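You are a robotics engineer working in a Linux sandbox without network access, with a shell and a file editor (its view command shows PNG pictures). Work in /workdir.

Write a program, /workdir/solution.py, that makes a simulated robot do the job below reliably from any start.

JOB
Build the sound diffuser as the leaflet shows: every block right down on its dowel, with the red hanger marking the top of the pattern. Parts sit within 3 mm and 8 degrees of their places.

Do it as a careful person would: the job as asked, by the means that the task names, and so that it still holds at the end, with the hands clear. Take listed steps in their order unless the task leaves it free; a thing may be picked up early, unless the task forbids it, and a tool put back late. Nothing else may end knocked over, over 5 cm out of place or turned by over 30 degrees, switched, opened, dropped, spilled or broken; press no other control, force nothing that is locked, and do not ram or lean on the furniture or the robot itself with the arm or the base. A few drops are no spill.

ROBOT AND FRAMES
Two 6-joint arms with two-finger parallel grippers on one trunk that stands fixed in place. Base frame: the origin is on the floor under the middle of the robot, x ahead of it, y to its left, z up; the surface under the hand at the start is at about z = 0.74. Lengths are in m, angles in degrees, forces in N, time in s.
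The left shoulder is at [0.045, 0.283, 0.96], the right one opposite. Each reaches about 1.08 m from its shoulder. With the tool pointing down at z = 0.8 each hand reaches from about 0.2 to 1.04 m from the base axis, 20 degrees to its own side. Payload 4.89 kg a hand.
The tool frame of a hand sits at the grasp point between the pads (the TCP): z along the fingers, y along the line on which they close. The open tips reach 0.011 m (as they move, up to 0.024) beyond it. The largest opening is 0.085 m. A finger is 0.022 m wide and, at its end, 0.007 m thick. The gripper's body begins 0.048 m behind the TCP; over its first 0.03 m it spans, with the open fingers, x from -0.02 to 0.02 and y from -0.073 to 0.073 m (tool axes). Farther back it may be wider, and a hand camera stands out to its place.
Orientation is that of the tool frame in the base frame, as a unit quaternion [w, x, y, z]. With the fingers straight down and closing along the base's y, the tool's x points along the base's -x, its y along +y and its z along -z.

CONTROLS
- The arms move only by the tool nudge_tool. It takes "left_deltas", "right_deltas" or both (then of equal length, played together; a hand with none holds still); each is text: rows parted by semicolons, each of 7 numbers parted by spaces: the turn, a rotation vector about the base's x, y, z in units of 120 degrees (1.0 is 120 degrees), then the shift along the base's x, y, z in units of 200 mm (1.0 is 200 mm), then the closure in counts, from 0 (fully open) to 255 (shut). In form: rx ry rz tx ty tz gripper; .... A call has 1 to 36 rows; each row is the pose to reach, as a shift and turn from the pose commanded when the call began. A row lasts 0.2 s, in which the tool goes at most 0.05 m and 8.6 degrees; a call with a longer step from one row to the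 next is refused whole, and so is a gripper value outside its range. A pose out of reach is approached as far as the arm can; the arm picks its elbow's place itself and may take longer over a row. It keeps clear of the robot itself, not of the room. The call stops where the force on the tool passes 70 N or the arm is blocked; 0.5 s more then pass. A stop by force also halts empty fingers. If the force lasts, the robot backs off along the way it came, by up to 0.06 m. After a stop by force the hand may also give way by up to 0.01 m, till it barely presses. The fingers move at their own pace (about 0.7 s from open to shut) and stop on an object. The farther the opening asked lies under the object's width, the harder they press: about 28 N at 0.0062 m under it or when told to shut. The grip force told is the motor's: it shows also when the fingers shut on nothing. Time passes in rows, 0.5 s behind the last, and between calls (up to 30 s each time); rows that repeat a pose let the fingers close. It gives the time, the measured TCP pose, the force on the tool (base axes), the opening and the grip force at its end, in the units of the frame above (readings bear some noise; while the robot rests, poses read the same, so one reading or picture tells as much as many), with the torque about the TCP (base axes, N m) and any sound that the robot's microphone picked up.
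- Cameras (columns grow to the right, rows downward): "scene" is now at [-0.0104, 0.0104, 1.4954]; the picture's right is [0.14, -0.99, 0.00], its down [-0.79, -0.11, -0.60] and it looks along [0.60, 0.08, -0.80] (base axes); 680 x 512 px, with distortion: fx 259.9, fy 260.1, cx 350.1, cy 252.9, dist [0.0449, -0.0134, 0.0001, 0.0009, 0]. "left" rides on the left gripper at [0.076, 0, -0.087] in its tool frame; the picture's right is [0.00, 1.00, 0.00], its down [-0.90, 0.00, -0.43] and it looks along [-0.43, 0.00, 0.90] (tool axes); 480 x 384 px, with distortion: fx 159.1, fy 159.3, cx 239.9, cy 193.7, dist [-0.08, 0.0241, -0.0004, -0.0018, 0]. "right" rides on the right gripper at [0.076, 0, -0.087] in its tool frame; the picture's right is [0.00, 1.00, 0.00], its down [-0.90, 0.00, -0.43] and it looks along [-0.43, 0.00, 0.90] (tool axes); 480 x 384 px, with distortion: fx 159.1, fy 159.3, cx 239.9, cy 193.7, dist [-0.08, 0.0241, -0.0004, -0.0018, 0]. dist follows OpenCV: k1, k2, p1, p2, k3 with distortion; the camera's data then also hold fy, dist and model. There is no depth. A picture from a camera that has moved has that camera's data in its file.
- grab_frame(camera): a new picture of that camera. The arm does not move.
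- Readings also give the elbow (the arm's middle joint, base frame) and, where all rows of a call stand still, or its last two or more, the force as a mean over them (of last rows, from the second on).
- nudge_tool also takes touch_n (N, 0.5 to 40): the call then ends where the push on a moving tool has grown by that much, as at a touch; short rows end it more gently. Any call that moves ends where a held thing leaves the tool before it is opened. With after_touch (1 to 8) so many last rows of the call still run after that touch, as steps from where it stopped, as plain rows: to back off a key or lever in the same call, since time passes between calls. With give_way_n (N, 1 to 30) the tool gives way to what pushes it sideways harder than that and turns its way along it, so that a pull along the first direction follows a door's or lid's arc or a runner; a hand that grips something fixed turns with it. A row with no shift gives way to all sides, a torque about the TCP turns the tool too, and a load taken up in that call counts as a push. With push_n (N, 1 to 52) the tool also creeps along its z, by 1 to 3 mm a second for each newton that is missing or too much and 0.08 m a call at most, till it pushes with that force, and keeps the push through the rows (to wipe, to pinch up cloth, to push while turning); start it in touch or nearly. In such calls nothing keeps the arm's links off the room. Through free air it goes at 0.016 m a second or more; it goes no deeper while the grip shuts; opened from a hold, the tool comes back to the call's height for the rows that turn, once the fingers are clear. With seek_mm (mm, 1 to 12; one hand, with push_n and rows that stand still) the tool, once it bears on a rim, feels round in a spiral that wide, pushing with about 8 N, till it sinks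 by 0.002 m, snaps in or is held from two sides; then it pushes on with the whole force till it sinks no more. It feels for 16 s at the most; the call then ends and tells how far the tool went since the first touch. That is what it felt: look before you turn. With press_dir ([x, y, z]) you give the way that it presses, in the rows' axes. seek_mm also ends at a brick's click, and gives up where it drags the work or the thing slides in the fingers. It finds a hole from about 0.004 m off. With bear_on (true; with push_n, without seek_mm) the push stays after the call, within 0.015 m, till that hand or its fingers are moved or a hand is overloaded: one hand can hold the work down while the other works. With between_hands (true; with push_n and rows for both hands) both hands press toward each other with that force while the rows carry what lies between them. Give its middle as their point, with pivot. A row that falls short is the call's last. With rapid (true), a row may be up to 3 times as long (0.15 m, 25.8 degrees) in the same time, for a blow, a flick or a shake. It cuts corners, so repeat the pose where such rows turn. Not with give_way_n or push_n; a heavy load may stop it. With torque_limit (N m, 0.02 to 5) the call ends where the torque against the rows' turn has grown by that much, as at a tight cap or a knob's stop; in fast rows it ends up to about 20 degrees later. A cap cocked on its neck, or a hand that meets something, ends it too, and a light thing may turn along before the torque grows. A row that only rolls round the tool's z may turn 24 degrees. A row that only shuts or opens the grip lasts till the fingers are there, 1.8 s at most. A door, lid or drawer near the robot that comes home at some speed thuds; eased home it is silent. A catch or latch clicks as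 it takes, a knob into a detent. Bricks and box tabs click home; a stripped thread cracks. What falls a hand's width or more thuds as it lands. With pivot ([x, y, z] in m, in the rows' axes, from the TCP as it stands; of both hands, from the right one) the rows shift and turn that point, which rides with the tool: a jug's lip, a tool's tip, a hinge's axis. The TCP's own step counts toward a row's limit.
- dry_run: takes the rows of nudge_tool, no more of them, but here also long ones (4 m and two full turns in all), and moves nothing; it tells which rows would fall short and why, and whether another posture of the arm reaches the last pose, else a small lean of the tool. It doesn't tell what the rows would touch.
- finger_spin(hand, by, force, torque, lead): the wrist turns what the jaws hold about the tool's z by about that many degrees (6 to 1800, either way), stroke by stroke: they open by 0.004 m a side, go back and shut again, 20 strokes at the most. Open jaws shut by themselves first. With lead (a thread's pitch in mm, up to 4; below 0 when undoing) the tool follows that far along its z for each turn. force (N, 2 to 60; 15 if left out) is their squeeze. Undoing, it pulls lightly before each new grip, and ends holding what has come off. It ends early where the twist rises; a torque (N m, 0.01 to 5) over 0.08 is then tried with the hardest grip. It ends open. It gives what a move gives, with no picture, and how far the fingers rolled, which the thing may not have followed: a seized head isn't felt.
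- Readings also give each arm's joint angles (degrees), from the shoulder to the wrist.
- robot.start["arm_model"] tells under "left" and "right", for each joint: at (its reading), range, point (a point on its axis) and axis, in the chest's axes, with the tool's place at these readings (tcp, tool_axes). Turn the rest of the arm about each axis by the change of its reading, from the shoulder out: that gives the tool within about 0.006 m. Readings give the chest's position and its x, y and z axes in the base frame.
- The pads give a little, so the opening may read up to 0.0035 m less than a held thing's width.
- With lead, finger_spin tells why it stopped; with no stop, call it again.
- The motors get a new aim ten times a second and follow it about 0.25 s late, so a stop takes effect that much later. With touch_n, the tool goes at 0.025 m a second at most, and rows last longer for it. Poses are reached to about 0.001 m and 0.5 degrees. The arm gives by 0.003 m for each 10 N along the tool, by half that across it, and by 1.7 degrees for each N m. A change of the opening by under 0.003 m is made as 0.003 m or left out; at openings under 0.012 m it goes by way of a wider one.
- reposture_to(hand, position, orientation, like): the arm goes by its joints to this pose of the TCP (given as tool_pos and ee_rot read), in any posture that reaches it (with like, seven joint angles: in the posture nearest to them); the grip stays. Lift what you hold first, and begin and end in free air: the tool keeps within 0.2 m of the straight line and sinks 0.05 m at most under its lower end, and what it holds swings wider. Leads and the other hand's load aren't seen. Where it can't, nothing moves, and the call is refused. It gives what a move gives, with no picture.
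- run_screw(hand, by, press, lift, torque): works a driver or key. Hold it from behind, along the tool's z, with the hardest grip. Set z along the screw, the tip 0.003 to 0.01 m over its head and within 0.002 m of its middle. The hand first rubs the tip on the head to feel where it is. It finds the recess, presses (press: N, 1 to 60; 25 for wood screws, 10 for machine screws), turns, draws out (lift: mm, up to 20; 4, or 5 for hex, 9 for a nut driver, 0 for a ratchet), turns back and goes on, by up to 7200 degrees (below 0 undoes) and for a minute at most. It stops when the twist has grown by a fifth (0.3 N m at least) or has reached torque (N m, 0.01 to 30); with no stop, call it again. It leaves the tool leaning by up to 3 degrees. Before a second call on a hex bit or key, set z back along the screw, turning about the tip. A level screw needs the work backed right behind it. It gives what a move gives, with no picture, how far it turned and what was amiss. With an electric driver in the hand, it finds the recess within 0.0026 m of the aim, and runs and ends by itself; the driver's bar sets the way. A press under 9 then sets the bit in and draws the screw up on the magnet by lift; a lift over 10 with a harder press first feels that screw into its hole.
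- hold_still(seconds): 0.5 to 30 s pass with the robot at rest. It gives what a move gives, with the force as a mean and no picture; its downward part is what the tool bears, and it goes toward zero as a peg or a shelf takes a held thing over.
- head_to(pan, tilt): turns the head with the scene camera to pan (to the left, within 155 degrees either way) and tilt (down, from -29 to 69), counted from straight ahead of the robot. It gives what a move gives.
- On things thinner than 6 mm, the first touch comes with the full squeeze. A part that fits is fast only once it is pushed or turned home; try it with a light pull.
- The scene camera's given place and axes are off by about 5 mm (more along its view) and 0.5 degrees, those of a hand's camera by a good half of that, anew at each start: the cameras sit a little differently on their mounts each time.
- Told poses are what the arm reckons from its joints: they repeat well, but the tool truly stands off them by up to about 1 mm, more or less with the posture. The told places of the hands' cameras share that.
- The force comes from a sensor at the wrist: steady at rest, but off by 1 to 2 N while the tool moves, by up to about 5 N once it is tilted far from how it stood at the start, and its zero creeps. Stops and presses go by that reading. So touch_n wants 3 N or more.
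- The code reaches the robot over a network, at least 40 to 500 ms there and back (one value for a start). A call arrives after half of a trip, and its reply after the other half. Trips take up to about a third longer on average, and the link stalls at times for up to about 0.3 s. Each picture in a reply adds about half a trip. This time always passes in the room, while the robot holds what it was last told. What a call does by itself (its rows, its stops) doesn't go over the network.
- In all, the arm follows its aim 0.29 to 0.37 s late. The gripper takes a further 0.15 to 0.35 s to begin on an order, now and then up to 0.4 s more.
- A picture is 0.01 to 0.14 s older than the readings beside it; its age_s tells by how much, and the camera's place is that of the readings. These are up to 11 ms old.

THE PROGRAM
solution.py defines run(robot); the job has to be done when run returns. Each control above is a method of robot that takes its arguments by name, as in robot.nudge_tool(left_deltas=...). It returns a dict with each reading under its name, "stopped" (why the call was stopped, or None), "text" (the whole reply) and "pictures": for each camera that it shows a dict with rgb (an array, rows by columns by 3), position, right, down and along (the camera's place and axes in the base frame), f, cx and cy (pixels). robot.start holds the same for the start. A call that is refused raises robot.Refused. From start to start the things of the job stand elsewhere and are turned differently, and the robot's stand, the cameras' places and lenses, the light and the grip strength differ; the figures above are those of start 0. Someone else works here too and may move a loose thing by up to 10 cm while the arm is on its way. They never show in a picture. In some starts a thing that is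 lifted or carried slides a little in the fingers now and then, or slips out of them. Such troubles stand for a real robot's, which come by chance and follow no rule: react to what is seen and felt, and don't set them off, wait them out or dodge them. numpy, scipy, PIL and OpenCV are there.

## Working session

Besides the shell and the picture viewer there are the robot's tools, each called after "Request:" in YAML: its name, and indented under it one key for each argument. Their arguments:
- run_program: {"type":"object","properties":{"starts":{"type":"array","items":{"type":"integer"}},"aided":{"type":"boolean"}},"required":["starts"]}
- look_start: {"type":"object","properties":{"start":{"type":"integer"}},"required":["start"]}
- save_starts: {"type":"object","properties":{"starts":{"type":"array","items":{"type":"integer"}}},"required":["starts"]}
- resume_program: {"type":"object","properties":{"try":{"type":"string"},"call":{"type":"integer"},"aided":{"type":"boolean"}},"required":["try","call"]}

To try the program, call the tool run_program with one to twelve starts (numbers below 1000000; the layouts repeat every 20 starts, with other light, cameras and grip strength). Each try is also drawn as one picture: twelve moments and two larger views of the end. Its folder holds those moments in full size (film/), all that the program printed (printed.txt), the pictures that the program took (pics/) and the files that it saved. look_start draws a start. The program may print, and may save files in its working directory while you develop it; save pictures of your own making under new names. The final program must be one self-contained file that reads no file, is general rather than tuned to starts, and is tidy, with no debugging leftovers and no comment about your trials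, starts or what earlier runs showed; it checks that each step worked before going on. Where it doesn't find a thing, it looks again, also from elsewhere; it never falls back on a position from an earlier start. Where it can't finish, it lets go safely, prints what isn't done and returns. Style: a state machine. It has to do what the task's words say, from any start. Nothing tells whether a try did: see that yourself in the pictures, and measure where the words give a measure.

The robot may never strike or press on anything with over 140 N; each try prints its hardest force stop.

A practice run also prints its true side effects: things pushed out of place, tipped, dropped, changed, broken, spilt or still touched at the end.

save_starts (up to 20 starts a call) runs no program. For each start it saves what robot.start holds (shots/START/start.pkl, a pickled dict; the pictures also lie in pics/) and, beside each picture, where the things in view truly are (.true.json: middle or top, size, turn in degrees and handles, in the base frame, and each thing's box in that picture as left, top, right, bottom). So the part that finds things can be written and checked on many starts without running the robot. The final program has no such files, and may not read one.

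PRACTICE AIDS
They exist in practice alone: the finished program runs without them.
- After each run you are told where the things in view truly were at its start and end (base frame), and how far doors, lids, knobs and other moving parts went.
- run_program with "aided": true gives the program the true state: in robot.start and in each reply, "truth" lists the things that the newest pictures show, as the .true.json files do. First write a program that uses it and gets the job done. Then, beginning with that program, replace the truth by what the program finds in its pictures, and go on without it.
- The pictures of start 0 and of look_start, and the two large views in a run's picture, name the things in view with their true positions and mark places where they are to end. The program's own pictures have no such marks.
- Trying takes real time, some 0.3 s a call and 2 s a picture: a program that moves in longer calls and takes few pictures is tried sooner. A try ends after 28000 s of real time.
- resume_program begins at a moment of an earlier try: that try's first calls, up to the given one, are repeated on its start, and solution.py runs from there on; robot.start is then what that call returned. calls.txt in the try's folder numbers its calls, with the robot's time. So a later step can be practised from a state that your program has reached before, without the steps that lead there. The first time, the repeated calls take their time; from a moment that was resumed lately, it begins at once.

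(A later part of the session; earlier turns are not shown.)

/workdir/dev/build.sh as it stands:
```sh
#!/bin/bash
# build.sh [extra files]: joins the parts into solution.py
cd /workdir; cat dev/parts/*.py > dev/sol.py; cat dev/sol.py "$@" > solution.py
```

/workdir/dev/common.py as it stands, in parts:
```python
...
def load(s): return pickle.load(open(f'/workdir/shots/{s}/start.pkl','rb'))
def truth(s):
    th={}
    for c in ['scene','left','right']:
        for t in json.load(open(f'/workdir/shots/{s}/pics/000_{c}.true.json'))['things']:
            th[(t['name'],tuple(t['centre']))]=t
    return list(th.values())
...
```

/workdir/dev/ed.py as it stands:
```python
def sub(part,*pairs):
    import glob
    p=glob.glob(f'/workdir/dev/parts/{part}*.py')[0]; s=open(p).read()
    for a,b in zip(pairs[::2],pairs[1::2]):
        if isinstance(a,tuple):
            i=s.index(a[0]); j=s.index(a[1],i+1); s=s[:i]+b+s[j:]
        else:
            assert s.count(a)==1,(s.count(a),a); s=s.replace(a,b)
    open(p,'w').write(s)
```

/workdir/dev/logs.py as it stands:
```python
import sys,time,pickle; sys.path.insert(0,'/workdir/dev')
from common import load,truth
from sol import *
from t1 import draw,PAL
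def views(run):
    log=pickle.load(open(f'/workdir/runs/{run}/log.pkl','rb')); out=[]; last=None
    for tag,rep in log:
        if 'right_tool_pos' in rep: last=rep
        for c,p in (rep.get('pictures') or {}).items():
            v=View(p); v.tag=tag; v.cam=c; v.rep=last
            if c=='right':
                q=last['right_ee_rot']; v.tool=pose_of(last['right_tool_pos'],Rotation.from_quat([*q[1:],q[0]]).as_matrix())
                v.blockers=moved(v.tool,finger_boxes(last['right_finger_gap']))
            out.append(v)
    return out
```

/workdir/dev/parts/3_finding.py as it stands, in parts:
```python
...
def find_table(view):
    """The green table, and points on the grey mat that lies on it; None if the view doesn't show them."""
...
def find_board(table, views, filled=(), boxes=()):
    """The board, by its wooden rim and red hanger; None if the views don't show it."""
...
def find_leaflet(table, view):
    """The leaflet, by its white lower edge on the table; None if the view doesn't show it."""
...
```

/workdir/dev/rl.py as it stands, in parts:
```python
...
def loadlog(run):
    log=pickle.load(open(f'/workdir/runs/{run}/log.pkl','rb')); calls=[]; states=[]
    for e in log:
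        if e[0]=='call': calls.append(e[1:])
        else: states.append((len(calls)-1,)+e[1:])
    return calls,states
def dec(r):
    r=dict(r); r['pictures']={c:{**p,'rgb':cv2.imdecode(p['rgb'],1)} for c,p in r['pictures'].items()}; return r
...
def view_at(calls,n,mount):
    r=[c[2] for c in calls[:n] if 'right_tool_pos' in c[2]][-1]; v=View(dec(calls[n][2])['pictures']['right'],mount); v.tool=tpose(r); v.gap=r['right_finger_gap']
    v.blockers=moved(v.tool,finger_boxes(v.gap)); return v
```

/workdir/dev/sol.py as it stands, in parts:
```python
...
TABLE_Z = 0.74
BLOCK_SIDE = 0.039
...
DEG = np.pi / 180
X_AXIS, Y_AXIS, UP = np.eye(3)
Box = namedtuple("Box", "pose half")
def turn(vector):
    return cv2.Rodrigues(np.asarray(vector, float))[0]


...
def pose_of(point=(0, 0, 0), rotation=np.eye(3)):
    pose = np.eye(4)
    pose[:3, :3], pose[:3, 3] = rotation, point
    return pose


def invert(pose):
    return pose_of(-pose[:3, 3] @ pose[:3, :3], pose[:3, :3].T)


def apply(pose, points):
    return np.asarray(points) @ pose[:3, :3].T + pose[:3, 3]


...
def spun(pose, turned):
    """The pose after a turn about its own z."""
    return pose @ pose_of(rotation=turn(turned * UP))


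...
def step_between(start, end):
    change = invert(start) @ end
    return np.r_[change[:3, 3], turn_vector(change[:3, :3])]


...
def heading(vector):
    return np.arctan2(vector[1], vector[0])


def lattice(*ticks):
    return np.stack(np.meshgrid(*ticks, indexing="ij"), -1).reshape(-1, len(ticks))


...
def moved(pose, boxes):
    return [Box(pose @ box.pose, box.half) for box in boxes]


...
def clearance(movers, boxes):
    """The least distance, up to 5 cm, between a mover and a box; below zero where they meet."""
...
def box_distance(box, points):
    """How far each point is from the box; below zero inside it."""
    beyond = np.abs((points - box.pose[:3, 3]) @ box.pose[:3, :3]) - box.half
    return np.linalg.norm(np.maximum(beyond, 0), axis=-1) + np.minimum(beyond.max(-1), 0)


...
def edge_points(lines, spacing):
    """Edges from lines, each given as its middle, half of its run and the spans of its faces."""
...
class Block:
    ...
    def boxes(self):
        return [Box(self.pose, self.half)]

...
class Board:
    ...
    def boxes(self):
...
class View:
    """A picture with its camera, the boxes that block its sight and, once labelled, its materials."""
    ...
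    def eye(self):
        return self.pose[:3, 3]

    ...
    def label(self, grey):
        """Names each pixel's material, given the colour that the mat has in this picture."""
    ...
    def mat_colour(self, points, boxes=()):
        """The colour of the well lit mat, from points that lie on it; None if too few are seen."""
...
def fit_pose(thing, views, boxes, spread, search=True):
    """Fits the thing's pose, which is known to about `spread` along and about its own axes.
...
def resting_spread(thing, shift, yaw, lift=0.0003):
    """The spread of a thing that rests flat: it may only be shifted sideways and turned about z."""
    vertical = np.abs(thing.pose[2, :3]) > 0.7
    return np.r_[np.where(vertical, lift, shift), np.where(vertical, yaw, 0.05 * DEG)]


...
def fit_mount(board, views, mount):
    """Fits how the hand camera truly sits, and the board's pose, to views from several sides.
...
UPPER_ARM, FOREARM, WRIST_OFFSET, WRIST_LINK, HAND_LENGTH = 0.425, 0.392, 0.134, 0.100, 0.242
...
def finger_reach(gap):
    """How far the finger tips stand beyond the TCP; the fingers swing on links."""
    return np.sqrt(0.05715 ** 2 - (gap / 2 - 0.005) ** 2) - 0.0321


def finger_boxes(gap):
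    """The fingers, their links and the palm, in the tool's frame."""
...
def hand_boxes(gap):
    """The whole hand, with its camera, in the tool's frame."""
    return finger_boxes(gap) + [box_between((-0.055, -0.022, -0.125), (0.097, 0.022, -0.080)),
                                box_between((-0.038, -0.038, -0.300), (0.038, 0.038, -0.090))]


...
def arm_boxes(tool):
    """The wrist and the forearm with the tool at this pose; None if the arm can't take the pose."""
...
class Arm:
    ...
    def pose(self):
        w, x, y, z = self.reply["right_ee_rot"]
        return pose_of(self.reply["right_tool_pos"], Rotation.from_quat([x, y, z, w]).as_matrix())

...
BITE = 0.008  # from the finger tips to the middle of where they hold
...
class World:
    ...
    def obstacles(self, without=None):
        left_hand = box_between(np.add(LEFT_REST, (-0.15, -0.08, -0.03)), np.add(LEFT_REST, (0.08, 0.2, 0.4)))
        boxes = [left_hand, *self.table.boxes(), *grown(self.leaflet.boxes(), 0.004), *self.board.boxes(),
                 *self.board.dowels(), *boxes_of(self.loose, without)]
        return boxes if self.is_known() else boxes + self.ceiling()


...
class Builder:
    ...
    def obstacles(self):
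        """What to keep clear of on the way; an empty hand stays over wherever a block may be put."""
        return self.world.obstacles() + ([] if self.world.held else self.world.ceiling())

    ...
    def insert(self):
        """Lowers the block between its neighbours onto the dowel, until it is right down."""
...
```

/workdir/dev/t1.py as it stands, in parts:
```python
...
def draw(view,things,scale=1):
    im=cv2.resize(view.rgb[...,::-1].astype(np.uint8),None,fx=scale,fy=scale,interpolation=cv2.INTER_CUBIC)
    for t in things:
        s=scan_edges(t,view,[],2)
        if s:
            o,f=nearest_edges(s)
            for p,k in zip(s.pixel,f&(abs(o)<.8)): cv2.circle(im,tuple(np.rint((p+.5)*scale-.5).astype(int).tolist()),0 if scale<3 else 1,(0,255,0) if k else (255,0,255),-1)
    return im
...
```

View /workdir/pics/a.png

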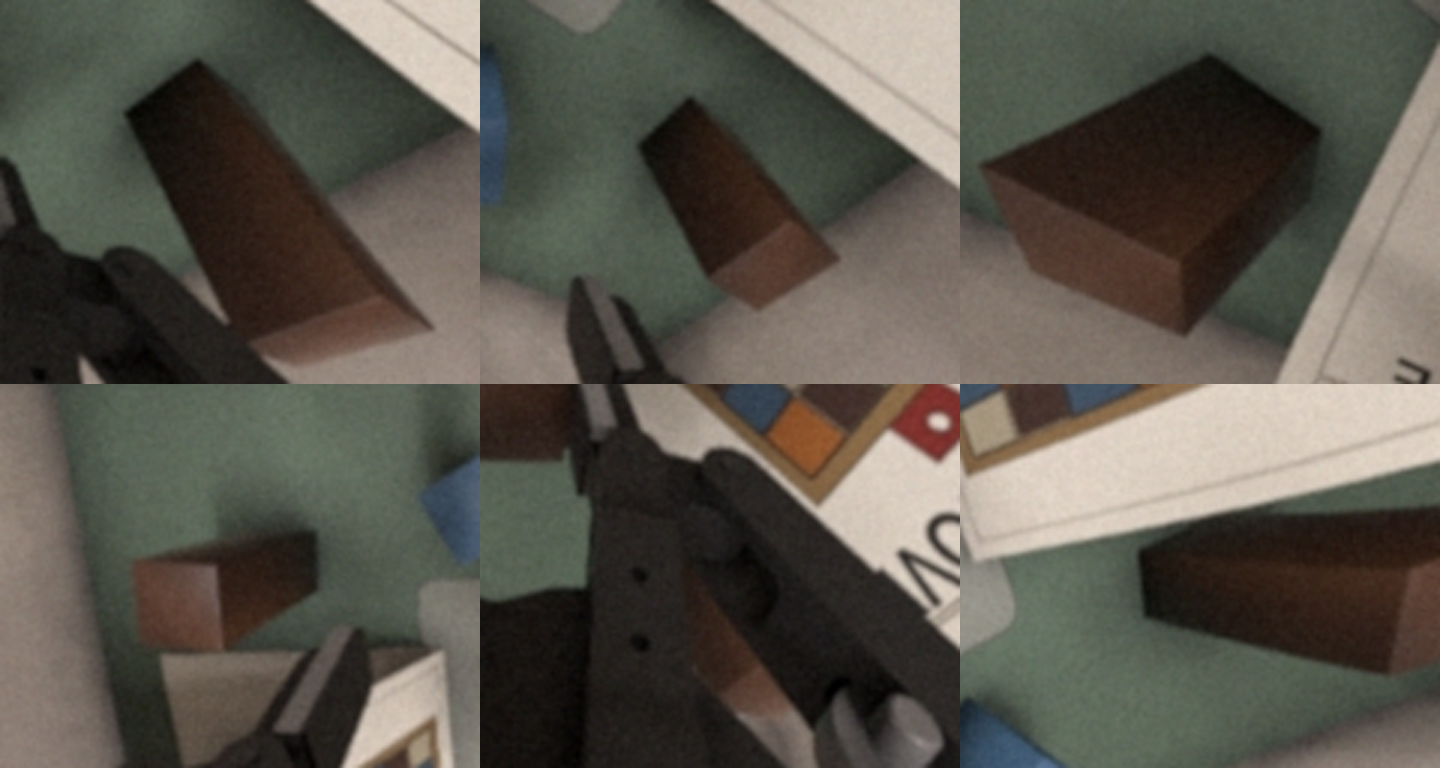

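```bash
cd /workdir/dev; cat > t11.py <<'EOF'
from rl import *
w=pickle.load(open('/tmp/w8.pkl','rb'))
blk=[b for b in w.loose if b.colour=='brown'][0]
obs=w.obstacles(without=blk)[:5]
res=[]
top=.05
for yaw in np.arange(-30,31,7.5):
  for tilt in np.arange(-67.5,-20,7.5):
    for depth in (0.010,0.025):
     for side in (-7.5,0,7.5):
      for off in (-0.016,-0.008,0,0.008,0.016):
        rotation = turn(yaw*DEG * UP) @turn(side*DEG*X_AXIS)@ turn((np.pi + tilt*DEG) * Y_AXIS)
        bite=(top-depth)*UP
        g=invert(pose_of(bite - (finger_reach(BLOCK_SIDE) - BITE) * rotation[:, 2]+off*rotation[:,1], rotation))
        tool=blk.pose@invert(g)
        arm=arm_boxes(tool)
        if arm is None: continue
        for gap in (0.048,0.055,0.064,0.075,0.085):
            parts=moved(tool,hand_boxes(gap))
            if clearance(parts,blk.boxes())>0.0028: break
        else: continue
        c=[clearance(parts,obs[2:4]),clearance(parts,obs[4:]),clearance(arm,obs[2:4]),clearance(arm,obs[4:])]
        res.append((round(min(c)*1e3,1),'yaw',yaw,'tilt',tilt,'side',side,'depth',depth,'off',off,gap,np.round(np.array(c)*1e3,1)))
res.sort(key=lambda r:-r[0])
P=lambda r:print(*r)
for r in res[:10]: P(r)
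print()
for r in [r for r in res if r[6]==0][:10]: P(r)
print()
for r in [r for r in res if r[10]==0][:6]: P(r)
print()
for r in [r for r in res if r[6]==0 and abs(r[10])<.01][:6]: P(r)
EOF
python3 t11.py; python3 - <<'EOF'
import pickle,json
s=pickle.load(open('/workdir/shots/8/start.pkl','rb')); print(s['arm_model']['right'])
EOF
```

```text
-2.3 yaw 0.0 tilt -52.5 side 0 depth 0.01 off 0 0.048 [50.  -2.  -2.3 50. ]
-4.9 yaw 0.0 tilt -45.0 side 0 depth 0.01 off -0.008 0.064 [50.  -2.  -4.9 50. ]
-4.9 yaw 0.0 tilt -37.5 side 0 depth 0.01 off -0.008 0.064 [50.  -4.9 -0.7 50. ]
-5.6 yaw 15.0 tilt -37.5 side -7.5 depth 0.01 off 0 0.055 [50.  -4.  -5.6 50. ]
-5.8 yaw 0.0 tilt -45.0 side 0 depth 0.01 off 0 0.048 [50.  -5.8  1.8 50. ]
-5.8 yaw 0.0 tilt -37.5 side 0 depth 0.025 off -0.008 0.064 [50.  -5.8 -1.1 50. ]
-6.0 yaw 0.0 tilt -45.0 side 0 depth 0.025 off -0.008 0.064 [50.  -6.  -5.2 50. ]
-6.1 yaw 0.0 tilt -60.0 side -7.5 depth 0.01 off -0.008 0.064 [50.  -6.1 -1.  50. ]
-6.5 yaw 7.5 tilt -45.0 side -7.5 depth 0.01 off 0 0.055 [50.  -6.5  1.4 50. ]
-6.6 yaw 0.0 tilt -52.5 side -7.5 depth 0.01 off -0.008 0.064 [50.  -6.6  6.8 50. ]

-2.3 yaw 0.0 tilt -52.5 side 0 depth 0.01 off 0 0.048 [50.  -2.  -2.3 50. ]
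-4.9 yaw 0.0 tilt -45.0 side 0 depth 0.01 off -0.008 0.064 [50.  -2.  -4.9 50. ]
-4.9 yaw 0.0 tilt -37.5 side 0 depth 0.01 off -0.008 0.064 [50.  -4.9 -0.7 50. ]
-5.8 yaw 0.0 tilt -45.0 side 0 depth 0.01 off 0 0.048 [50.  -5.8  1.8 50. ]
-5.8 yaw 0.0 tilt -37.5 side 0 depth 0.025 off -0.008 0.064 [50.  -5.8 -1.1 50. ]
-6.0 yaw 0.0 tilt -45.0 side 0 depth 0.025 off -0.008 0.064 [50.  -6.  -5.2 50. ]
-7.3 yaw 0.0 tilt -60.0 side 0 depth 0.01 off 0 0.048 [50.  -2.1 -7.3 50. ]
-7.4 yaw 0.0 tilt -60.0 side 0 depth 0.025 off 0 0.048 [50.  -6.4 -7.4 50. ]
-8.2 yaw -7.5 tilt -52.5 side 0 depth 0.01 off -0.008 0.064 [50.  -8.2 12.  50. ]
-8.7 yaw -7.5 tilt -60.0 side 0 depth 0.01 off -0.008 0.064 [50.  -8.7  9.1 50. ]

-2.3 yaw 0.0 tilt -52.5 side 0 depth 0.01 off 0 0.048 [50.  -2.  -2.3 50. ]
-5.6 yaw 15.0 tilt -37.5 side -7.5 depth 0.01 off 0 0.055 [50.  -4.  -5.6 50. ]
-5.8 yaw 0.0 tilt -45.0 side 0 depth 0.01 off 0 0.048 [50.  -5.8  1.8 50. ]
-6.5 yaw 7.5 tilt -45.0 side -7.5 depth 0.01 off 0 0.055 [50.  -6.5  1.4 50. ]
-6.6 yaw 15.0 tilt -37.5 side -7.5 depth 0.025 off 0 0.055 [50.  -6.6 -6.1 50. ]
-7.1 yaw -7.5 tilt -45.0 side 7.5 depth 0.01 off 0 0.055 [50.  -7.1  1.7 50. ]

-2.3 yaw 0.0 tilt -52.5 side 0 depth 0.01 off 0 0.048 [50.  -2.  -2.3 50. ]
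-4.9 yaw 0.0 tilt -45.0 side 0 depth 0.01 off -0.008 0.064 [50.  -2.  -4.9 50. ]
-4.9 yaw 0.0 tilt -37.5 side 0 depth 0.01 off -0.008 0.064 [50.  -4.9 -0.7 50. ]
-5.8 yaw 0.0 tilt -45.0 side 0 depth 0.01 off 0 0.048 [50.  -5.8  1.8 50. ]
-5.8 yaw 0.0 tilt -37.5 side 0 depth 0.025 off -0.008 0.064 [50.  -5.8 -1.1 50. ]
-6.0 yaw 0.0 tilt -45.0 side 0 depth 0.025 off -0.008 0.064 [50.  -6.  -5.2 50. ]
{'at': [7.86, 23.36, 0.0, 82.69, 106.09, 89.96, 7.77], 'range': [[-170.0, 170.0], [-95.0, 112.0], [0.0, 0.0], [2.0, 164.0], [-66.0, 273.0], [-170.0, 170.0], [-175.0, 175.0]], 'point': [[0.06, -0.42, 0.0], [0.0411, -0.2833, 0.0], [0.0411, -0.2833, 0.0], [0.226, -0.39, 0.3902], [0.5992, -0.3385, 0.2818], [0.5818, -0.2127, 0.2818], [0.6809, -0.199, 0.1818]], 'axis': [[0.0, 0.0, 1.0], [-0.1367, 0.9906, 0.0], [0.0, 0.0, 0.0], [-0.1367, 0.9906, 0.0], [0.1367, -0.9906, 0.0], [-0.9906, -0.1367, -0.0007], [0.0006, 0.0007, -1.0]], 'slides': [False, False, False, False, False, False, False], 'tcp': [0.681, -0.1989, 0.0398], 'tool_axes': [[-1.0, -0.0016, -0.0006], [-0.0016, 1.0, 0.0007], [0.0006, 0.0007, -1.0]]}
```

```bash
cd /workdir/dev; cat > e1.py <<'EOF'
from ed import sub
sub('1','Box = namedtuple("Box", "pose half")','Box = namedtuple("Box", "pose half rounding", defaults=[0.0])',
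'''def box_between(low, high):
    low, high = np.asarray(low, float), np.asarray(high, float)
    return Box(pose_of((low + high) / 2), np.abs(high - low) / 2)''','''def box_between(low, high, rounding=0.0):
    low, high = np.asarray(low, float), np.asarray(high, float)
    return Box(pose_of((low + high) / 2), np.abs(high - low) / 2, rounding)''',
'[Box(pose @ box.pose, box.half) for box in boxes]','[Box(pose @ box.pose, box.half, box.rounding) for box in boxes]',
'''    (poses_a, halves_a), (poses_b, halves_b) = (map(np.array, zip(*group)) for group in (movers, boxes))
''','''    poses_a, halves_a, rounding = map(np.array, zip(*movers))
    poses_b, halves_b, _ = map(np.array, zip(*boxes))
''',
'''    spans = np.concatenate([axes_a * halves_a[a, :, None], axes_b * halves_b[b, :, None]], axis=1)
''','''    cores = halves_a - rounding[:, None]
    spans = np.concatenate([axes_a * cores[a, :, None], axes_b * halves_b[b, :, None]], axis=1)
''','return min(gaps.max(1).min(), 0.05)','return min((gaps.max(1) - rounding[a]).min(), 0.05)')
sub('4',('def finger_boxes','def wrist_frame'),'''def finger_boxes(gap):
    """The fingers, their links and the palm, in the tool's frame."""
    inner, tip = gap / 2, finger_reach(gap)
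    joint = pose_of((0, inner + 0.026, tip - 0.051), turn(np.arcsin((0.036 - inner) / 0.048) * X_AXIS))
    finger = [box_between((-0.011, inner, tip - 0.007), (0.011, inner + 0.007, tip)),
              box_between((-0.011, inner, tip - 0.042), (0.011, inner + 0.0135, tip - 0.007)),
              box_between((-0.016, inner, tip - 0.058), (0.016, inner + 0.028, tip - 0.042)),
              box_between((-0.020, 0.015, -0.095), (0.020, inner + 0.026, tip - 0.058)),
              box_between((-0.016, 0.030, -0.095), (0.016, 0.064, tip - 0.09)),
              *moved(joint, [box_between((-0.016, -0.007, -0.055), (0.016, 0.007, 0.007), 0.005)])]
    palm = box_between((-0.02, -0.03, -0.1), (0.02, 0.03, -0.048))
    return [palm, *finger, *moved(spun(np.eye(4), np.pi), finger)]


def hand_boxes(gap):
    """The whole hand, with its camera, in the tool's frame."""
    return finger_boxes(gap) + [box_between((-0.055, -0.022, -0.125), (0.097, 0.022, -0.080)),
                                box_between((-0.041, -0.041, -0.305), (0.041, 0.041, -0.080), 0.02)]


def limb(start, end):
    """The arm's casing between two points that differ along one axis."""
    return box_between(np.subtract(start, LIMB_RADIUS), np.add(end, LIMB_RADIUS), LIMB_RADIUS)


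''',
('    return (moved(wrist, [box_between((-WRIST_LINK - 0.06','def glide'),'''    casings = [limb((-WRIST_LINK - 0.02, 0, 0), (0, 0, 0)),
               limb((-WRIST_LINK, -WRIST_OFFSET - 0.02, 0), (-WRIST_LINK, 0, 0))]
    return moved(wrist, casings) + moved(forearm, [limb((-FOREARM, 0, 0), (0, 0, 0))])


''','ROLL_LIMIT = 168 * DEG','LIMB_RADIUS = 0.045\nROLL_LIMIT = 168 * DEG')
sub('5','(near_end, abs(np.cos(tilt)) > 0.75)','(near_end, abs(np.cos(tilt)) > 0.55)')
EOF
python3 e1.py; ./build.sh dev/rec.py
cat > t13.py <<'EOF'
import pickle,numpy as np
from rl import *
w=pickle.load(open('/tmp/w8.pkl','rb'))
for b in finger_boxes(.048)[1:7]: print(apply(b.pose,lattice([0],[-1,1],[-1,1])*b.half)[:,1:].round(3).tolist())
EOF
python3 t13.py; python3 t11.py
```

```text
[[0.024, 0.015], [0.024, 0.022], [0.031, 0.015], [0.031, 0.022]]
[[0.024, -0.02], [0.024, 0.015], [0.038, -0.02], [0.038, 0.015]]
[[0.024, -0.036], [0.024, -0.02], [0.052, -0.036], [0.052, -0.02]]
[[0.015, -0.095], [0.015, -0.036], [0.05, -0.095], [0.05, -0.036]]
[[0.03, -0.095], [0.03, -0.068], [0.064, -0.095], [0.064, -0.068]]
[[0.057, -0.084], [0.041, -0.024], [0.071, -0.081], [0.055, -0.021]]
-2.5 yaw 0.0 tilt -37.5 side 0 depth 0.01 off -0.008 0.064 [50.  -2.5  7.9 50. ]
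-2.6 yaw 0.0 tilt -45.0 side 0 depth 0.01 off -0.008 0.064 [50.  -2.6  7.2 50. ]
-2.8 yaw 0.0 tilt -52.5 side 0 depth 0.01 off -0.008 0.064 [50.  -2.8  5.1 50. ]
-3.1 yaw 0.0 tilt -60.0 side 0 depth 0.01 off -0.008 0.064 [50.  -3.1  1.3 50. ]
-3.1 yaw 0.0 tilt -52.5 side 0 depth 0.01 off -0.016 0.085 [40.4 -3.1 -1.6 50. ]
-3.3 yaw 7.5 tilt -45.0 side -7.5 depth 0.01 off -0.016 0.085 [39.8 -3.3  0.2 50. ]
-3.5 yaw 0.0 tilt -37.5 side 0 depth 0.025 off -0.008 0.064 [50.  -3.5  7.9 50. ]
-3.5 yaw 15.0 tilt -45.0 side -7.5 depth 0.01 off 0.008 0.075 [50.  -3.5  2.  50. ]
-3.6 yaw 0.0 tilt -45.0 side 0 depth 0.025 off -0.008 0.064 [50.  -3.6  7.2 50. ]
-3.8 yaw 0.0 tilt -52.5 side 0 depth 0.025 off -0.008 0.064 [50.  -3.8  5.1 50. ]

-2.5 yaw 0.0 tilt -37.5 side 0 depth 0.01 off -0.008 0.064 [50.  -2.5  7.9 50. ]
-2.6 yaw 0.0 tilt -45.0 side 0 depth 0.01 off -0.008 0.064 [50.  -2.6  7.2 50. ]
-2.8 yaw 0.0 tilt -52.5 side 0 depth 0.01 off -0.008 0.064 [50.  -2.8  5.1 50. ]
-3.1 yaw 0.0 tilt -60.0 side 0 depth 0.01 off -0.008 0.064 [50.  -3.1  1.3 50. ]
-3.1 yaw 0.0 tilt -52.5 side 0 depth 0.01 off -0.016 0.085 [40.4 -3.1 -1.6 50. ]
-3.5 yaw 0.0 tilt -37.5 side 0 depth 0.025 off -0.008 0.064 [50.  -3.5  7.9 50. ]
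-3.6 yaw 0.0 tilt -45.0 side 0 depth 0.025 off -0.008 0.064 [50.  -3.6  7.2 50. ]
-3.8 yaw 0.0 tilt -52.5 side 0 depth 0.025 off -0.008 0.064 [50.  -3.8  5.1 50. ]
-4.0 yaw 0.0 tilt -52.5 side 0 depth 0.01 off 0 0.048 [50.  -4.  11.8 50. ]
-4.1 yaw 0.0 tilt -60.0 side 0 depth 0.025 off -0.008 0.064 [50.  -4.1  1.3 50. ]

-3.9 yaw 0.0 tilt -52.5 side 7.5 depth 0.01 off 0 0.055 [50.  -3.1 -3.9 50. ]
-4.0 yaw 0.0 tilt -52.5 side 0 depth 0.01 off 0 0.048 [50.  -4.  11.8 50. ]
-4.1 yaw 15.0 tilt -37.5 side -7.5 depth 0.01 off 0 0.055 [50.  -4.1  3.1 50. ]
-4.2 yaw 0.0 tilt -52.5 side 7.5 depth 0.025 off 0 0.055 [50.  -4.2 -3.9 50. ]
-4.3 yaw 7.5 tilt -45.0 side 0 depth 0.01 off 0 0.055 [50.  -2.1 -4.3 50. ]
-4.3 yaw 7.5 tilt -45.0 side 0 depth 0.025 off 0 0.055 [50.  -3.1 -4.3 50. ]

-2.5 yaw 0.0 tilt -37.5 side 0 depth 0.01 off -0.008 0.064 [50.  -2.5  7.9 50. ]
-2.6 yaw 0.0 tilt -45.0 side 0 depth 0.01 off -0.008 0.064 [50.  -2.6  7.2 50. ]
-2.8 yaw 0.0 tilt -52.5 side 0 depth 0.01 off -0.008 0.064 [50.  -2.8  5.1 50. ]
-3.1 yaw 0.0 tilt -60.0 side 0 depth 0.01 off -0.008 0.064 [50.  -3.1  1.3 50. ]
-3.5 yaw 0.0 tilt -37.5 side 0 depth 0.025 off -0.008 0.064 [50.  -3.5  7.9 50. ]
-3.6 yaw 0.0 tilt -45.0 side 0 depth 0.025 off -0.008 0.064 [50.  -3.6  7.2 50. ]
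```

```bash
cd /workdir/dev; cat > t11.py <<'EOF'
from rl import *
w=pickle.load(open('/tmp/w8.pkl','rb'))
blk=[b for b in w.loose if b.colour=='brown'][0]
obs=w.obstacles(without=blk)[:5]
res=[]
top=.05
for yaw in np.arange(-7.5,8,7.5):
  for tilt in np.arange(-67.5,-20,7.5):
    for depth in (0.008,0.014):
     for back in (0,0.008,0.013,0.018):
      for off in (-0.008,0,):
        rotation = turn(yaw*DEG * UP) @ turn((np.pi + tilt*DEG) * Y_AXIS)
        bite=(top-depth)*UP
        g=invert(pose_of(bite - (finger_reach(BLOCK_SIDE) - BITE+back) * rotation[:, 2]+off*rotation[:,1], rotation))
        tool=blk.pose@invert(g)
        arm=arm_boxes(tool)
        if arm is None: continue
        for gap in (0.048,0.055,0.064,0.075,0.085):
            parts=moved(tool,hand_boxes(gap))
            if clearance(parts,blk.boxes())>0.0028: break
        else: continue
        c=[clearance(parts,obs[2:4]),clearance(parts,obs[4:]),clearance(arm,obs[2:4]),clearance(arm,obs[4:])]
        pad=lattice(np.arange(-.0105,.011,.001),[0],finger_reach(.039)-np.arange(.0005,.0375,.001))
        area=(box_distance(Box(g,blk.half),pad)<0).sum()
        res.append((round(min(c)*1e3,1),'yaw',yaw,'tilt',tilt,'back',back,'depth',depth,'off',off,gap,np.round(np.array(c)*1e3,1),area))
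res.sort(key=lambda r:-r[0])
P=lambda r:print(*r)
for r in res[:30]: P(r)
EOF
python3 t11.py
```

```text
5.8 yaw 0.0 tilt -52.5 back 0.018 depth 0.008 off -0.008 0.064 [50.   5.8  7.3 50. ] 86
4.8 yaw 0.0 tilt -60.0 back 0.018 depth 0.008 off 0 0.048 [50.   4.8 10.5 50. ] 103
3.7 yaw 0.0 tilt -60.0 back 0.018 depth 0.008 off -0.008 0.064 [50.   8.4  3.7 50. ] 103
3.7 yaw 0.0 tilt -60.0 back 0.018 depth 0.014 off -0.008 0.064 [50.   5.4  3.7 50. ] 189
3.5 yaw 0.0 tilt -52.5 back 0.018 depth 0.008 off 0 0.048 [50.   3.5 14.  50. ] 86
3.5 yaw 0.0 tilt -52.5 back 0.018 depth 0.014 off -0.008 0.064 [50.   3.5  7.3 50. ] 179
3.5 yaw 0.0 tilt -45.0 back 0.018 depth 0.008 off -0.008 0.064 [50.   3.5  9.1 50. ] 69
3.2 yaw 0.0 tilt -52.5 back 0.013 depth 0.008 off -0.008 0.064 [50.   3.2  6.7 50. ] 163
3.1 yaw 0.0 tilt -60.0 back 0.013 depth 0.008 off -0.008 0.064 [50.   3.4  3.1 50. ] 182
2.3 yaw 0.0 tilt -67.5 back 0.018 depth 0.008 off 0 0.048 [50.   2.3  5.1 50. ] 121
2.2 yaw 0.0 tilt -45.0 back 0.018 depth 0.014 off -0.008 0.064 [50.   2.2  9.1 50. ] 161
1.8 yaw 0.0 tilt -60.0 back 0.013 depth 0.014 off -0.008 0.064 [50.   1.8  3.1 50. ] 299
1.8 yaw 0.0 tilt -60.0 back 0.018 depth 0.014 off 0 0.048 [50.   1.8 10.5 50. ] 189
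1.7 yaw -7.5 tilt -60.0 back 0.018 depth 0.008 off -0.008 0.064 [50.   1.7 28.  50. ] 95
1.5 yaw 0.0 tilt -67.5 back 0.018 depth 0.014 off 0 0.048 [50.   1.5  5.1 50. ] 201
1.5 yaw 0.0 tilt -52.5 back 0.018 depth 0.014 off 0 0.048 [50.   1.5 14.  50. ] 179
1.5 yaw 0.0 tilt -45.0 back 0.018 depth 0.008 off 0 0.048 [50.   1.5 15.8 50. ] 69
1.4 yaw 0.0 tilt -60.0 back 0.013 depth 0.008 off 0 0.048 [50.   1.4  9.8 50. ] 182
1.2 yaw 0.0 tilt -37.5 back 0.018 depth 0.008 off -0.008 0.064 [50.   1.2  9.5 50. ] 47
0.4 yaw 0.0 tilt -45.0 back 0.013 depth 0.008 off -0.008 0.064 [50.   0.4  8.6 50. ] 144
0.3 yaw 0.0 tilt -52.5 back 0.013 depth 0.014 off -0.008 0.064 [50.   0.3  6.7 50. ] 288
0.2 yaw 0.0 tilt -60.0 back 0.008 depth 0.008 off -0.008 0.064 [50.   0.2  2.4 50. ] 276
-0.5 yaw -7.5 tilt -52.5 back 0.018 depth 0.008 off -0.008 0.064 [50.  -0.5 29.4 50. ] 78
-0.5 yaw 0.0 tilt -67.5 back 0.013 depth 0.008 off 0 0.048 [50.  -0.5  4.4 50. ] 204
-0.5 yaw 0.0 tilt -52.5 back 0.013 depth 0.008 off 0 0.048 [50.  -0.5 13.4 50. ] 163
-0.5 yaw 0.0 tilt -37.5 back 0.018 depth 0.008 off 0 0.048 [50.  -0.5 16.2 50. ] 47
-0.7 yaw 0.0 tilt -45.0 back 0.018 depth 0.014 off 0 0.048 [50.  -0.7 15.8 50. ] 161
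-0.9 yaw -7.5 tilt -67.5 back 0.018 depth 0.008 off -0.008 0.064 [50.  -0.9 24.6 50. ] 111
-1.0 yaw -7.5 tilt -60.0 back 0.018 depth 0.008 off 0 0.055 [50.  -1.  34.6 50. ] 106
-1.0 yaw 0.0 tilt -45.0 back 0.013 depth 0.008 off 0 0.048 [50.  -1.  15.3 50. ] 144
```

```bash
cd /workdir/dev; python3 odd.py 009; python3 odd.py 008; cat > t14.py <<'EOF'
import glob,pickle,numpy as np,json
for run in sorted(glob.glob('/workdir/runs/00[789]*')):
    log=pickle.load(open(run+'/log.pkl','rb')); prev=None
    for e in log:
        if not isinstance(e,tuple) or e[0]!='call': continue
        _,name,kw,r=e
        if 'right_tool_pos' not in r: continue
        if r.get('stopped') and 'left' in r['stopped'] and 'held' in r['stopped']:
            rows=np.array([[float(x) for x in q.split()] for q in kw['right_deltas'].split(';')])
            print(run[-9:],'from',prev['right_tool_pos'],'stop',np.subtract(r['right_tool_pos'],prev['right_tool_pos']).round(3),'goal',(rows[-1,3:6]*.2).round(3),'rows',len(rows),'dt %.1f'%(r['clock']-prev['clock']), r.get('sound'))
        prev=r
import sys; sys.path.insert(0,'.')
from common import truth
print([ (truth(s)[0]['foot_top_z'][0]) for s in range(20)])
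EOF
python3 t14.py; cat common.py logs.py t3.py | head -70
```

```text
009_start2 (T!T!Sm).p.(T!T!S!)(T!T)pp(T!S!)....(T!T)..p max off 3.1 16
    28 INSERT>CARRY wh T!T!Sm cpu0 | 30 CARRY>CARRY wh mP cpu0 | 55 CARRY>CARRY wh mP cpu0 | 207 CARRY>CARRY  m![the held thing lef@[0.91, -0.12, 0.95]]m cpu0 | 207 CARRY>SURVEY   cpu0 | 211 SURVEY>CHOOSE  mPmP cpu1 | 216 CARRY>SET_DOWN br  cpu0
009_start4 .p..p..(T!T)p....... max off 2.5 16
    20 SURVEY>READ_LEAFLET  mPmPmPmmP cpu3 | 106 CARRY>SET_DOWN br  cpu0
009_start6 ..(T!T!S!)p..p(T!T!S!).p.(T!S).pp. max off 2.3 16
009_start8 .p...........p. max off 2.6 15
    20 SURVEY>READ_LEAFLET  mPmPmPmmP cpu3 | 189 CHOOSE>SURVEY   cpu0 | 191 SURVEY>CHOOSE  mP cpu0 | 191 CHOOSE>SURVEY   cpu0 | 197 SURVEY>CHOOSE  mPmPmP cpu1 | 197 CHOOSE>SURVEY   cpu0 | 206 SURVEY>CHOOSE  mPmmPmPmP cpu2
009_start9 .....p...pp..pp. max off 3.0 16
    22 SURVEY>READ_LEAFLET  mPmPmPmPmmP cpu3 | 102 CHOOSE>SURVEY   cpu0 | 104 SURVEY>CHOOSE  mP cpu0 | 112 CARRY>CARRY  m![the held thing lef@[0.47, 0.11, 0.91]]m cpu0 | 112 CARRY>SURVEY   cpu0 | 115 SURVEY>CHOOSE  mmP cpu0 | 191 CARRY>CARRY  m![the held thing lef@[0.75, -0.04, 0.98]]m cpu0 | 191 CARRY>SURVEY   cpu0 | 193 SURVEY>CHOOSE  mP cpu0
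009_start10 pppp.p(T!T!S!)(T!T)........ max off 2.7 16
    19 SURVEY>READ_LEAFLET  mPmPmPmP cpu3 | 40 CARRY>CARRY  m![the held thing lef@[0.67, -0.12, 0.86]]m cpu0 | 40 CARRY>SURVEY   cpu0 | 42 SURVEY>CHOOSE  mP cpu0 | 94 GRASP>SURVEY  Tmm cpu0 | 98 SURVEY>CHOOSE  mPmP cpu1 | 105 CARRY>CARRY  m![the held thing lef@[0.57, -0.27, 0.85]]m cpu0 | 105 CARRY>SURVEY   cpu0 | 107 SURVEY>CHOOSE  mP cpu0 | 137 CARRY>SET_DOWN bl  cpu0 | 162 CARRY>CARRY  m![the held thing lef@[0.52, -0.11, 0.89]]m cpu0 | 162 CARRY>SURVEY   cpu0 | 164 SURVEY>CHOOSE  mP cpu0
009_start13 .(T!T!S!).......p.(T!T)(T!T)p.. max off 2.0 16
009_start14 pp.......p...... max off 2.7 16
008_start12 (T!S)(T!S)(T!S!)(T!S!)..(T!S!)(T!S!)..(T!S).(T!S).(T!S). max off 1.6 16
    106 GRASP>SURVEY  Tmm cpu0 | 110 SURVEY>CHOOSE  mPmP cpu1 | 158 APPROACH>CHOOSE  mP cpu0 | 158 CHOOSE>SURVEY   cpu0 | 162 SURVEY>CHOOSE  mPmP cpu1
9_start10 from [0.6899, -0.3033, 0.7755] stop [-0.025  0.18   0.089] goal [-0.043  0.322  0.059] rows 23 dt 3.6 None
9_start10 from [0.5653, -0.2685, 0.7932] stop [-0.    0.    0.06] goal [0.052 0.314 0.059] rows 21 dt 1.7 None
9_start10 from [0.5217, -0.1133, 0.8181] stop [-0.001 -0.     0.076] goal [0.094 0.216 0.086] rows 17 dt 1.7 None
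09_start2 from [0.9148, -0.1228, 0.8449] stop [-0.     0.     0.105] goal [-0.293  0.081  0.109] rows 25 dt 2.1 None
09_start9 from [0.4337, 0.1609, 0.7949] stop [ 0.033 -0.053  0.12 ] goal [ 0.104 -0.169  0.06 ] rows 20 dt 3.0 None
09_start9 from [0.8001, -0.0706, 0.8443] stop [-0.047  0.027  0.139] goal [-0.21   0.124  0.111] rows 22 dt 3.0 None
[0.74, 0.74, 0.74, 0.74, 0.74, 0.74, 0.74, 0.74, 0.74, 0.74, 0.74, 0.74, 0.74, 0.74, 0.74, 0.74, 0.74, 0.74, 0.74, 0.74]
import pickle, json, numpy as np, cv2
def load(s): return pickle.load(open(f'/workdir/shots/{s}/start.pkl','rb'))
def truth(s):
    th={}
    for c in ['scene','left','right']:
        for t in json.load(open(f'/workdir/shots/{s}/pics/000_{c}.true.json'))['things']:
            th[(t['name'],tuple(t['centre']))]=t
    return list(th.values())
def proj(p,X):
    R=np.array([p['right'],p['down'],p['along']]); c=(np.asarray(X)-p['position'])@R.T
    x=c[...,0]/c[...,2]; y=c[...,1]/c[...,2]; k1,k2,p1,p2,k3=p['dist']; r=x*x+y*y
    g=1+k1*r+k2*r*r+k3*r**3
    return np.stack([p['f']*(x*g+2*p1*x*y+p2*(r+2*x*x))+p['cx'],p['fy']*(y*g+p1*(r+2*y*y)+2*p2*x*y)+p['cy']],-1)
def ray(p,uv):
    K=np.array([[p['f'],0,p['cx']],[0,p['fy'],p['cy']],[0,0,1]])
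    n=cv2.undistortPointsIter(np.asarray(uv,float).reshape(-1,1,2),K,np.asarray(p['dist'],float),None,None,(3,50,1e-9)).reshape(-1,2)
    R=np.array([p['right'],p['down'],p['along']])
    return np.c_[n,np.ones(len(n))]@R
def onz(p,uv,z):
    d=ray(p,uv); return p['position']+d*((z-p['position'][2])/d[:,2])[:,None]
import sys,time,pickle; sys.path.insert(0,'/workdir/dev')
from common import load,truth
from sol import *
from t1 import draw,PAL
def views(run):
    log=pickle.load(open(f'/workdir/runs/{run}/log.pkl','rb')); out=[]; last=None
    for tag,rep in log:
        if 'right_tool_pos' in rep: last=rep
        for c,p in (rep.get('pictures') or {}).items():
            v=View(p); v.tag=tag; v.cam=c; v.rep=last
            if c=='right':
                q=last['right_ee_rot']; v.tool=pose_of(last['right_tool_pos'],Rotation.from_quat([*q[1:],q[0]]).as_matrix())
                v.blockers=moved(v.tool,finger_boxes(last['right_finger_gap']))
            out.append(v)
    return out
from logs import *
import sol
from scipy.optimize import least_squares
def true_blocks(s):
    out=[]
    for t in truth(s)[1:]:
        if 'block' not in t['name']: continue
        h=t['foot_top_z'][1]-.74; col=min(BLOCK_HEIGHT,key=lambda c:abs(BLOCK_HEIGHT[c]-h))
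        out.append(Block(col,pose_of([*t['centre'][:2],.74+BLOCK_HEIGHT[col]/2],turn(t['yaw']*DEG*UP))))
    return out
def prep(s):
    vs=views(f'007_start{s}'); sc=vs[0]; table,mat=find_table(sc); b=find_board(table,[sc]); lf=find_leaflet(table,sc)
    hv=vs[1:]
    for v in hv: v.label(v.mat_colour(mat,b.boxes()))
    b=find_board(table,[hv[1]]); m,sup=fit_mount(b,[v for v in hv if v.tag!='leaf'],np.eye(4))
    for v in hv: v.pose=v.told@m
    fit_pose(lf,hv[1:4],[],[0.012,0.012,0.012,DEG,DEG,1.5*DEG])
    return sc,hv,table,mat,b,lf,m
if __name__=='__main__':
  for s in (3,8,7,5,11,1):
    sc,hv,table,mat,b,lf,m=prep(s); bl=true_blocks(s); things=[b]+bl
    boxes=[x for t in bl for x in t.boxes()]
    for t in bl: fit_pose(t,hv,[x for o in bl if o is not t for x in o.boxes()]+b.boxes(),resting_spread(t,.002,DEG,.004))
    print('block dz',np.round([(t.pose[2,3]-.74-t.half[2])*1e3 for t in bl],1))
    marks=[]
    for i,t in enumerate(things):
        for v in hv:
            sn=scan_edges(t,v,[x for o in things if o is not t for x in o.boxes()],2)
            if sn:
                o,f=nearest_edges(sn); f&=abs(o)<1.2
                marks.append((i,v,sn.point[f],(sn.pixel+o[:,None]*sn.normal)[f],sn.normal[f]))
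    base=[b.pose]+[pose_of([*t.pose[:2,3],.74+t.half[2]],turn(heading(t.pose[:3,0])*UP)) for t in bl]
    f0=hv[0].focal.copy(); c0=hv[0].centre.copy()
    for usef in (0,1):
      def res(x):
```

```bash
cd /workdir/dev; cat > e2.py <<'EOF'
from ed import sub
sub('1','        self.hole_known = False\n','',
'''def spun(pose, turned):''','''def levelled(pose):
    """The nearest pose that lies flat on the table."""
    return pose_of((*pose[:2, 3], TABLE_Z), turn(heading(pose[:3, 0]) * UP))


def spun(pose, turned):''',
('class Table:','    def inset'),'''class Table:
    """Its frame is at the middle of its top. The edges that face away from the robot count as walls."""

    colour = "green"

    def __init__(self, pose, half):
        self.pose, self.half = pose, np.asarray(half)
        corner, robot = np.r_[half, 0], invert(pose)[:3, 3]
        far = [out for out in (X_AXIS, -X_AXIS, Y_AXIS, -Y_AXIS) if out @ robot < -0.5 * abs(out @ corner)]
        self.edges = edge_points([(out * corner, np.cross(UP, out) * corner, -out * corner, -0.02 * UP)
                                  for out in far], 0.01)
        self.walls = [Box(pose_of(out * (corner + 0.25)), 2 - 1.75 * np.abs(out)) for out in far]

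    def slab(self, low, high):
        """The space over the top between two heights."""
        return moved(self.pose, [box_between((*(-self.half - 0.02), low), (*(self.half + 0.02), high))])

    def boxes(self):
        return self.slab(-0.1, 0) + moved(self.pose, self.walls)

    def spots(self, step, border, heights):
        """A grid of points over the top that keeps this border."""
        return apply(self.pose, lattice(*[np.arange(border - half, half - border, step)
                                          for half in self.half], heights))

''')
sub('2','''    expected = board.pose
    for first in''','''    expected = board.pose = levelled(board.pose)
    for first in''')
sub('4','LIMB_RADIUS = 0.045','LIMB_RADIUS = 0.042')
EOF
python3 e2.py; ./build.sh dev/rec.py
cat > t15.py <<'EOF'
# table refit from the calibration views; mount; 
from rl import *
import glob,io,contextlib
uv=lambda p:np.array([p[0]-p[1],p[0]+p[1]])/2**.5
ims=[]
for run in sorted(glob.glob('/workdir/runs/00[89]*')):
    calls,states=loadlog(run.split('/')[-1]); pics=[n for n,c in enumerate(calls) if c[0]=='grab_frame']
    sc=View(dec(calls[pics[0]][2])['pictures']['scene']); table,mat=find_table(sc); lf=find_leaflet(table,sc); b=find_board(table,[sc])
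    vs=[view_at(calls,n,np.eye(4)) for n in pics[1:9]]
    for v in vs: v.label(v.mat_colour(mat,b.boxes()+lf.boxes()))
    b=find_board(table,vs[:4]); m,sup=fit_mount(b,vs[:4],np.eye(4))
    for v in vs: v.pose=v.told@m
    fit_pose(lf,vs[:4],[],[0.012,0.012,0.012,DEG,DEG,1.5*DEG])
    def corner(t): return max((uv(apply(t.pose,[*(t.half*s),0])) for s in lattice([-1,1],[-1,1])),key=sum).round(4)
    out=[corner(table)]
    for group in (vs[:4],vs[4:]):
        t=copy(table); r=fit_pose(t,group,lf.boxes()+b.boxes(),resting_spread(t,0.008,0.5*DEG,1e-5)); out+=[corner(t),np.round(r,2),round(heading(t.pose[:3,0])/DEG,1)]
    print(run[-8:],round(sup,2),(step_between(np.eye(4),m)*[1e3,1e3,1e3,57,57,57]).round(1),round(b.pose[2,3],4),*out)
    if run.endswith('t8'): ims=[draw(v,[t]) for v in vs[:6]]
cv2.imwrite('/workdir/pics/a.png',np.vstack([np.hstack(ims[:3]),np.hstack(ims[3:6])]))
EOF
python3 t15.py
```

```text
_start12 1.0 [ 1.5  1.1  5.6 -0.1  0.  -0. ] 0.74 [0.8344 0.7955] [0.8474 0.7992] [ 0.99 72.  ] 45.1 [0.8466 0.8004] [  0.96 171.  ] 45.1
_start10 0.96 [ 0.2  3.5 -0.2 -0.1 -0.  -0. ] 0.74 [0.8768 0.7778] [0.8968 0.7792] [ 0.92 59.  ] 45.1 [0.8974 0.7786] [  0.65 184.  ] 45.1
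_start13 1.0 [ 1.1  1.  -2.5  0.1  0.3  0.1] 0.74 [0.8556 0.8521] [0.8484 0.8478] [ 0.96 72.  ] 45.0 [0.847 0.848] [  0.99 179.  ] 45.1
_start14 1.0 [-1.2  2.4  1.4 -0.1 -0.   0. ] 0.74 [0.9369 0.7849] [0.9474 0.7983] [ 0.95 59.  ] 45.2 [0.9468 0.7977] [  0.87 156.  ] 45.2
9_start2 1.0 [ 2.   2.1 -5.6 -0.  -0.3 -0.2] 0.74 [0.9405 0.8344] [0.9465 0.8485] [ 0.89 73.  ] 45.1 [0.948  0.8471] [  0.92 141.  ] 44.9
9_start4 1.0 [-1.  -0.   5.5  0.   0.   0.1] 0.74 [0.9048 0.8142] [0.8975 0.798 ] [ 0.93 81.  ] 45.1 [0.9001 0.7973] [  0.54 243.  ] 45.2
9_start6 1.0 [-0.9 -1.  -1.5  0.   0.2  0.2] 0.74 [0.8907 0.8064] [0.8974 0.8023] [ 0.99 68.  ] 44.9 [0.8977 0.7992] [  0.91 148.  ] 45.0
9_start8 0.93 [-0.6 -2.4 -7.8  0.1  0.1  0.1] 0.74 [0.8803 0.8344] [0.8975 0.8456] [ 0.94 72.  ] 45.0 [0.898  0.8465] [  0.91 189.  ] 45.0
9_start9 1.0 [ 0.3  2.2  4.6 -0.2  0.  -0. ] 0.74 [0.8945 0.7778] [0.8998 0.7952] [ 0.98 63.  ] 44.8 [0.8998 0.7779] [  0.76 247.  ] 44.9
```

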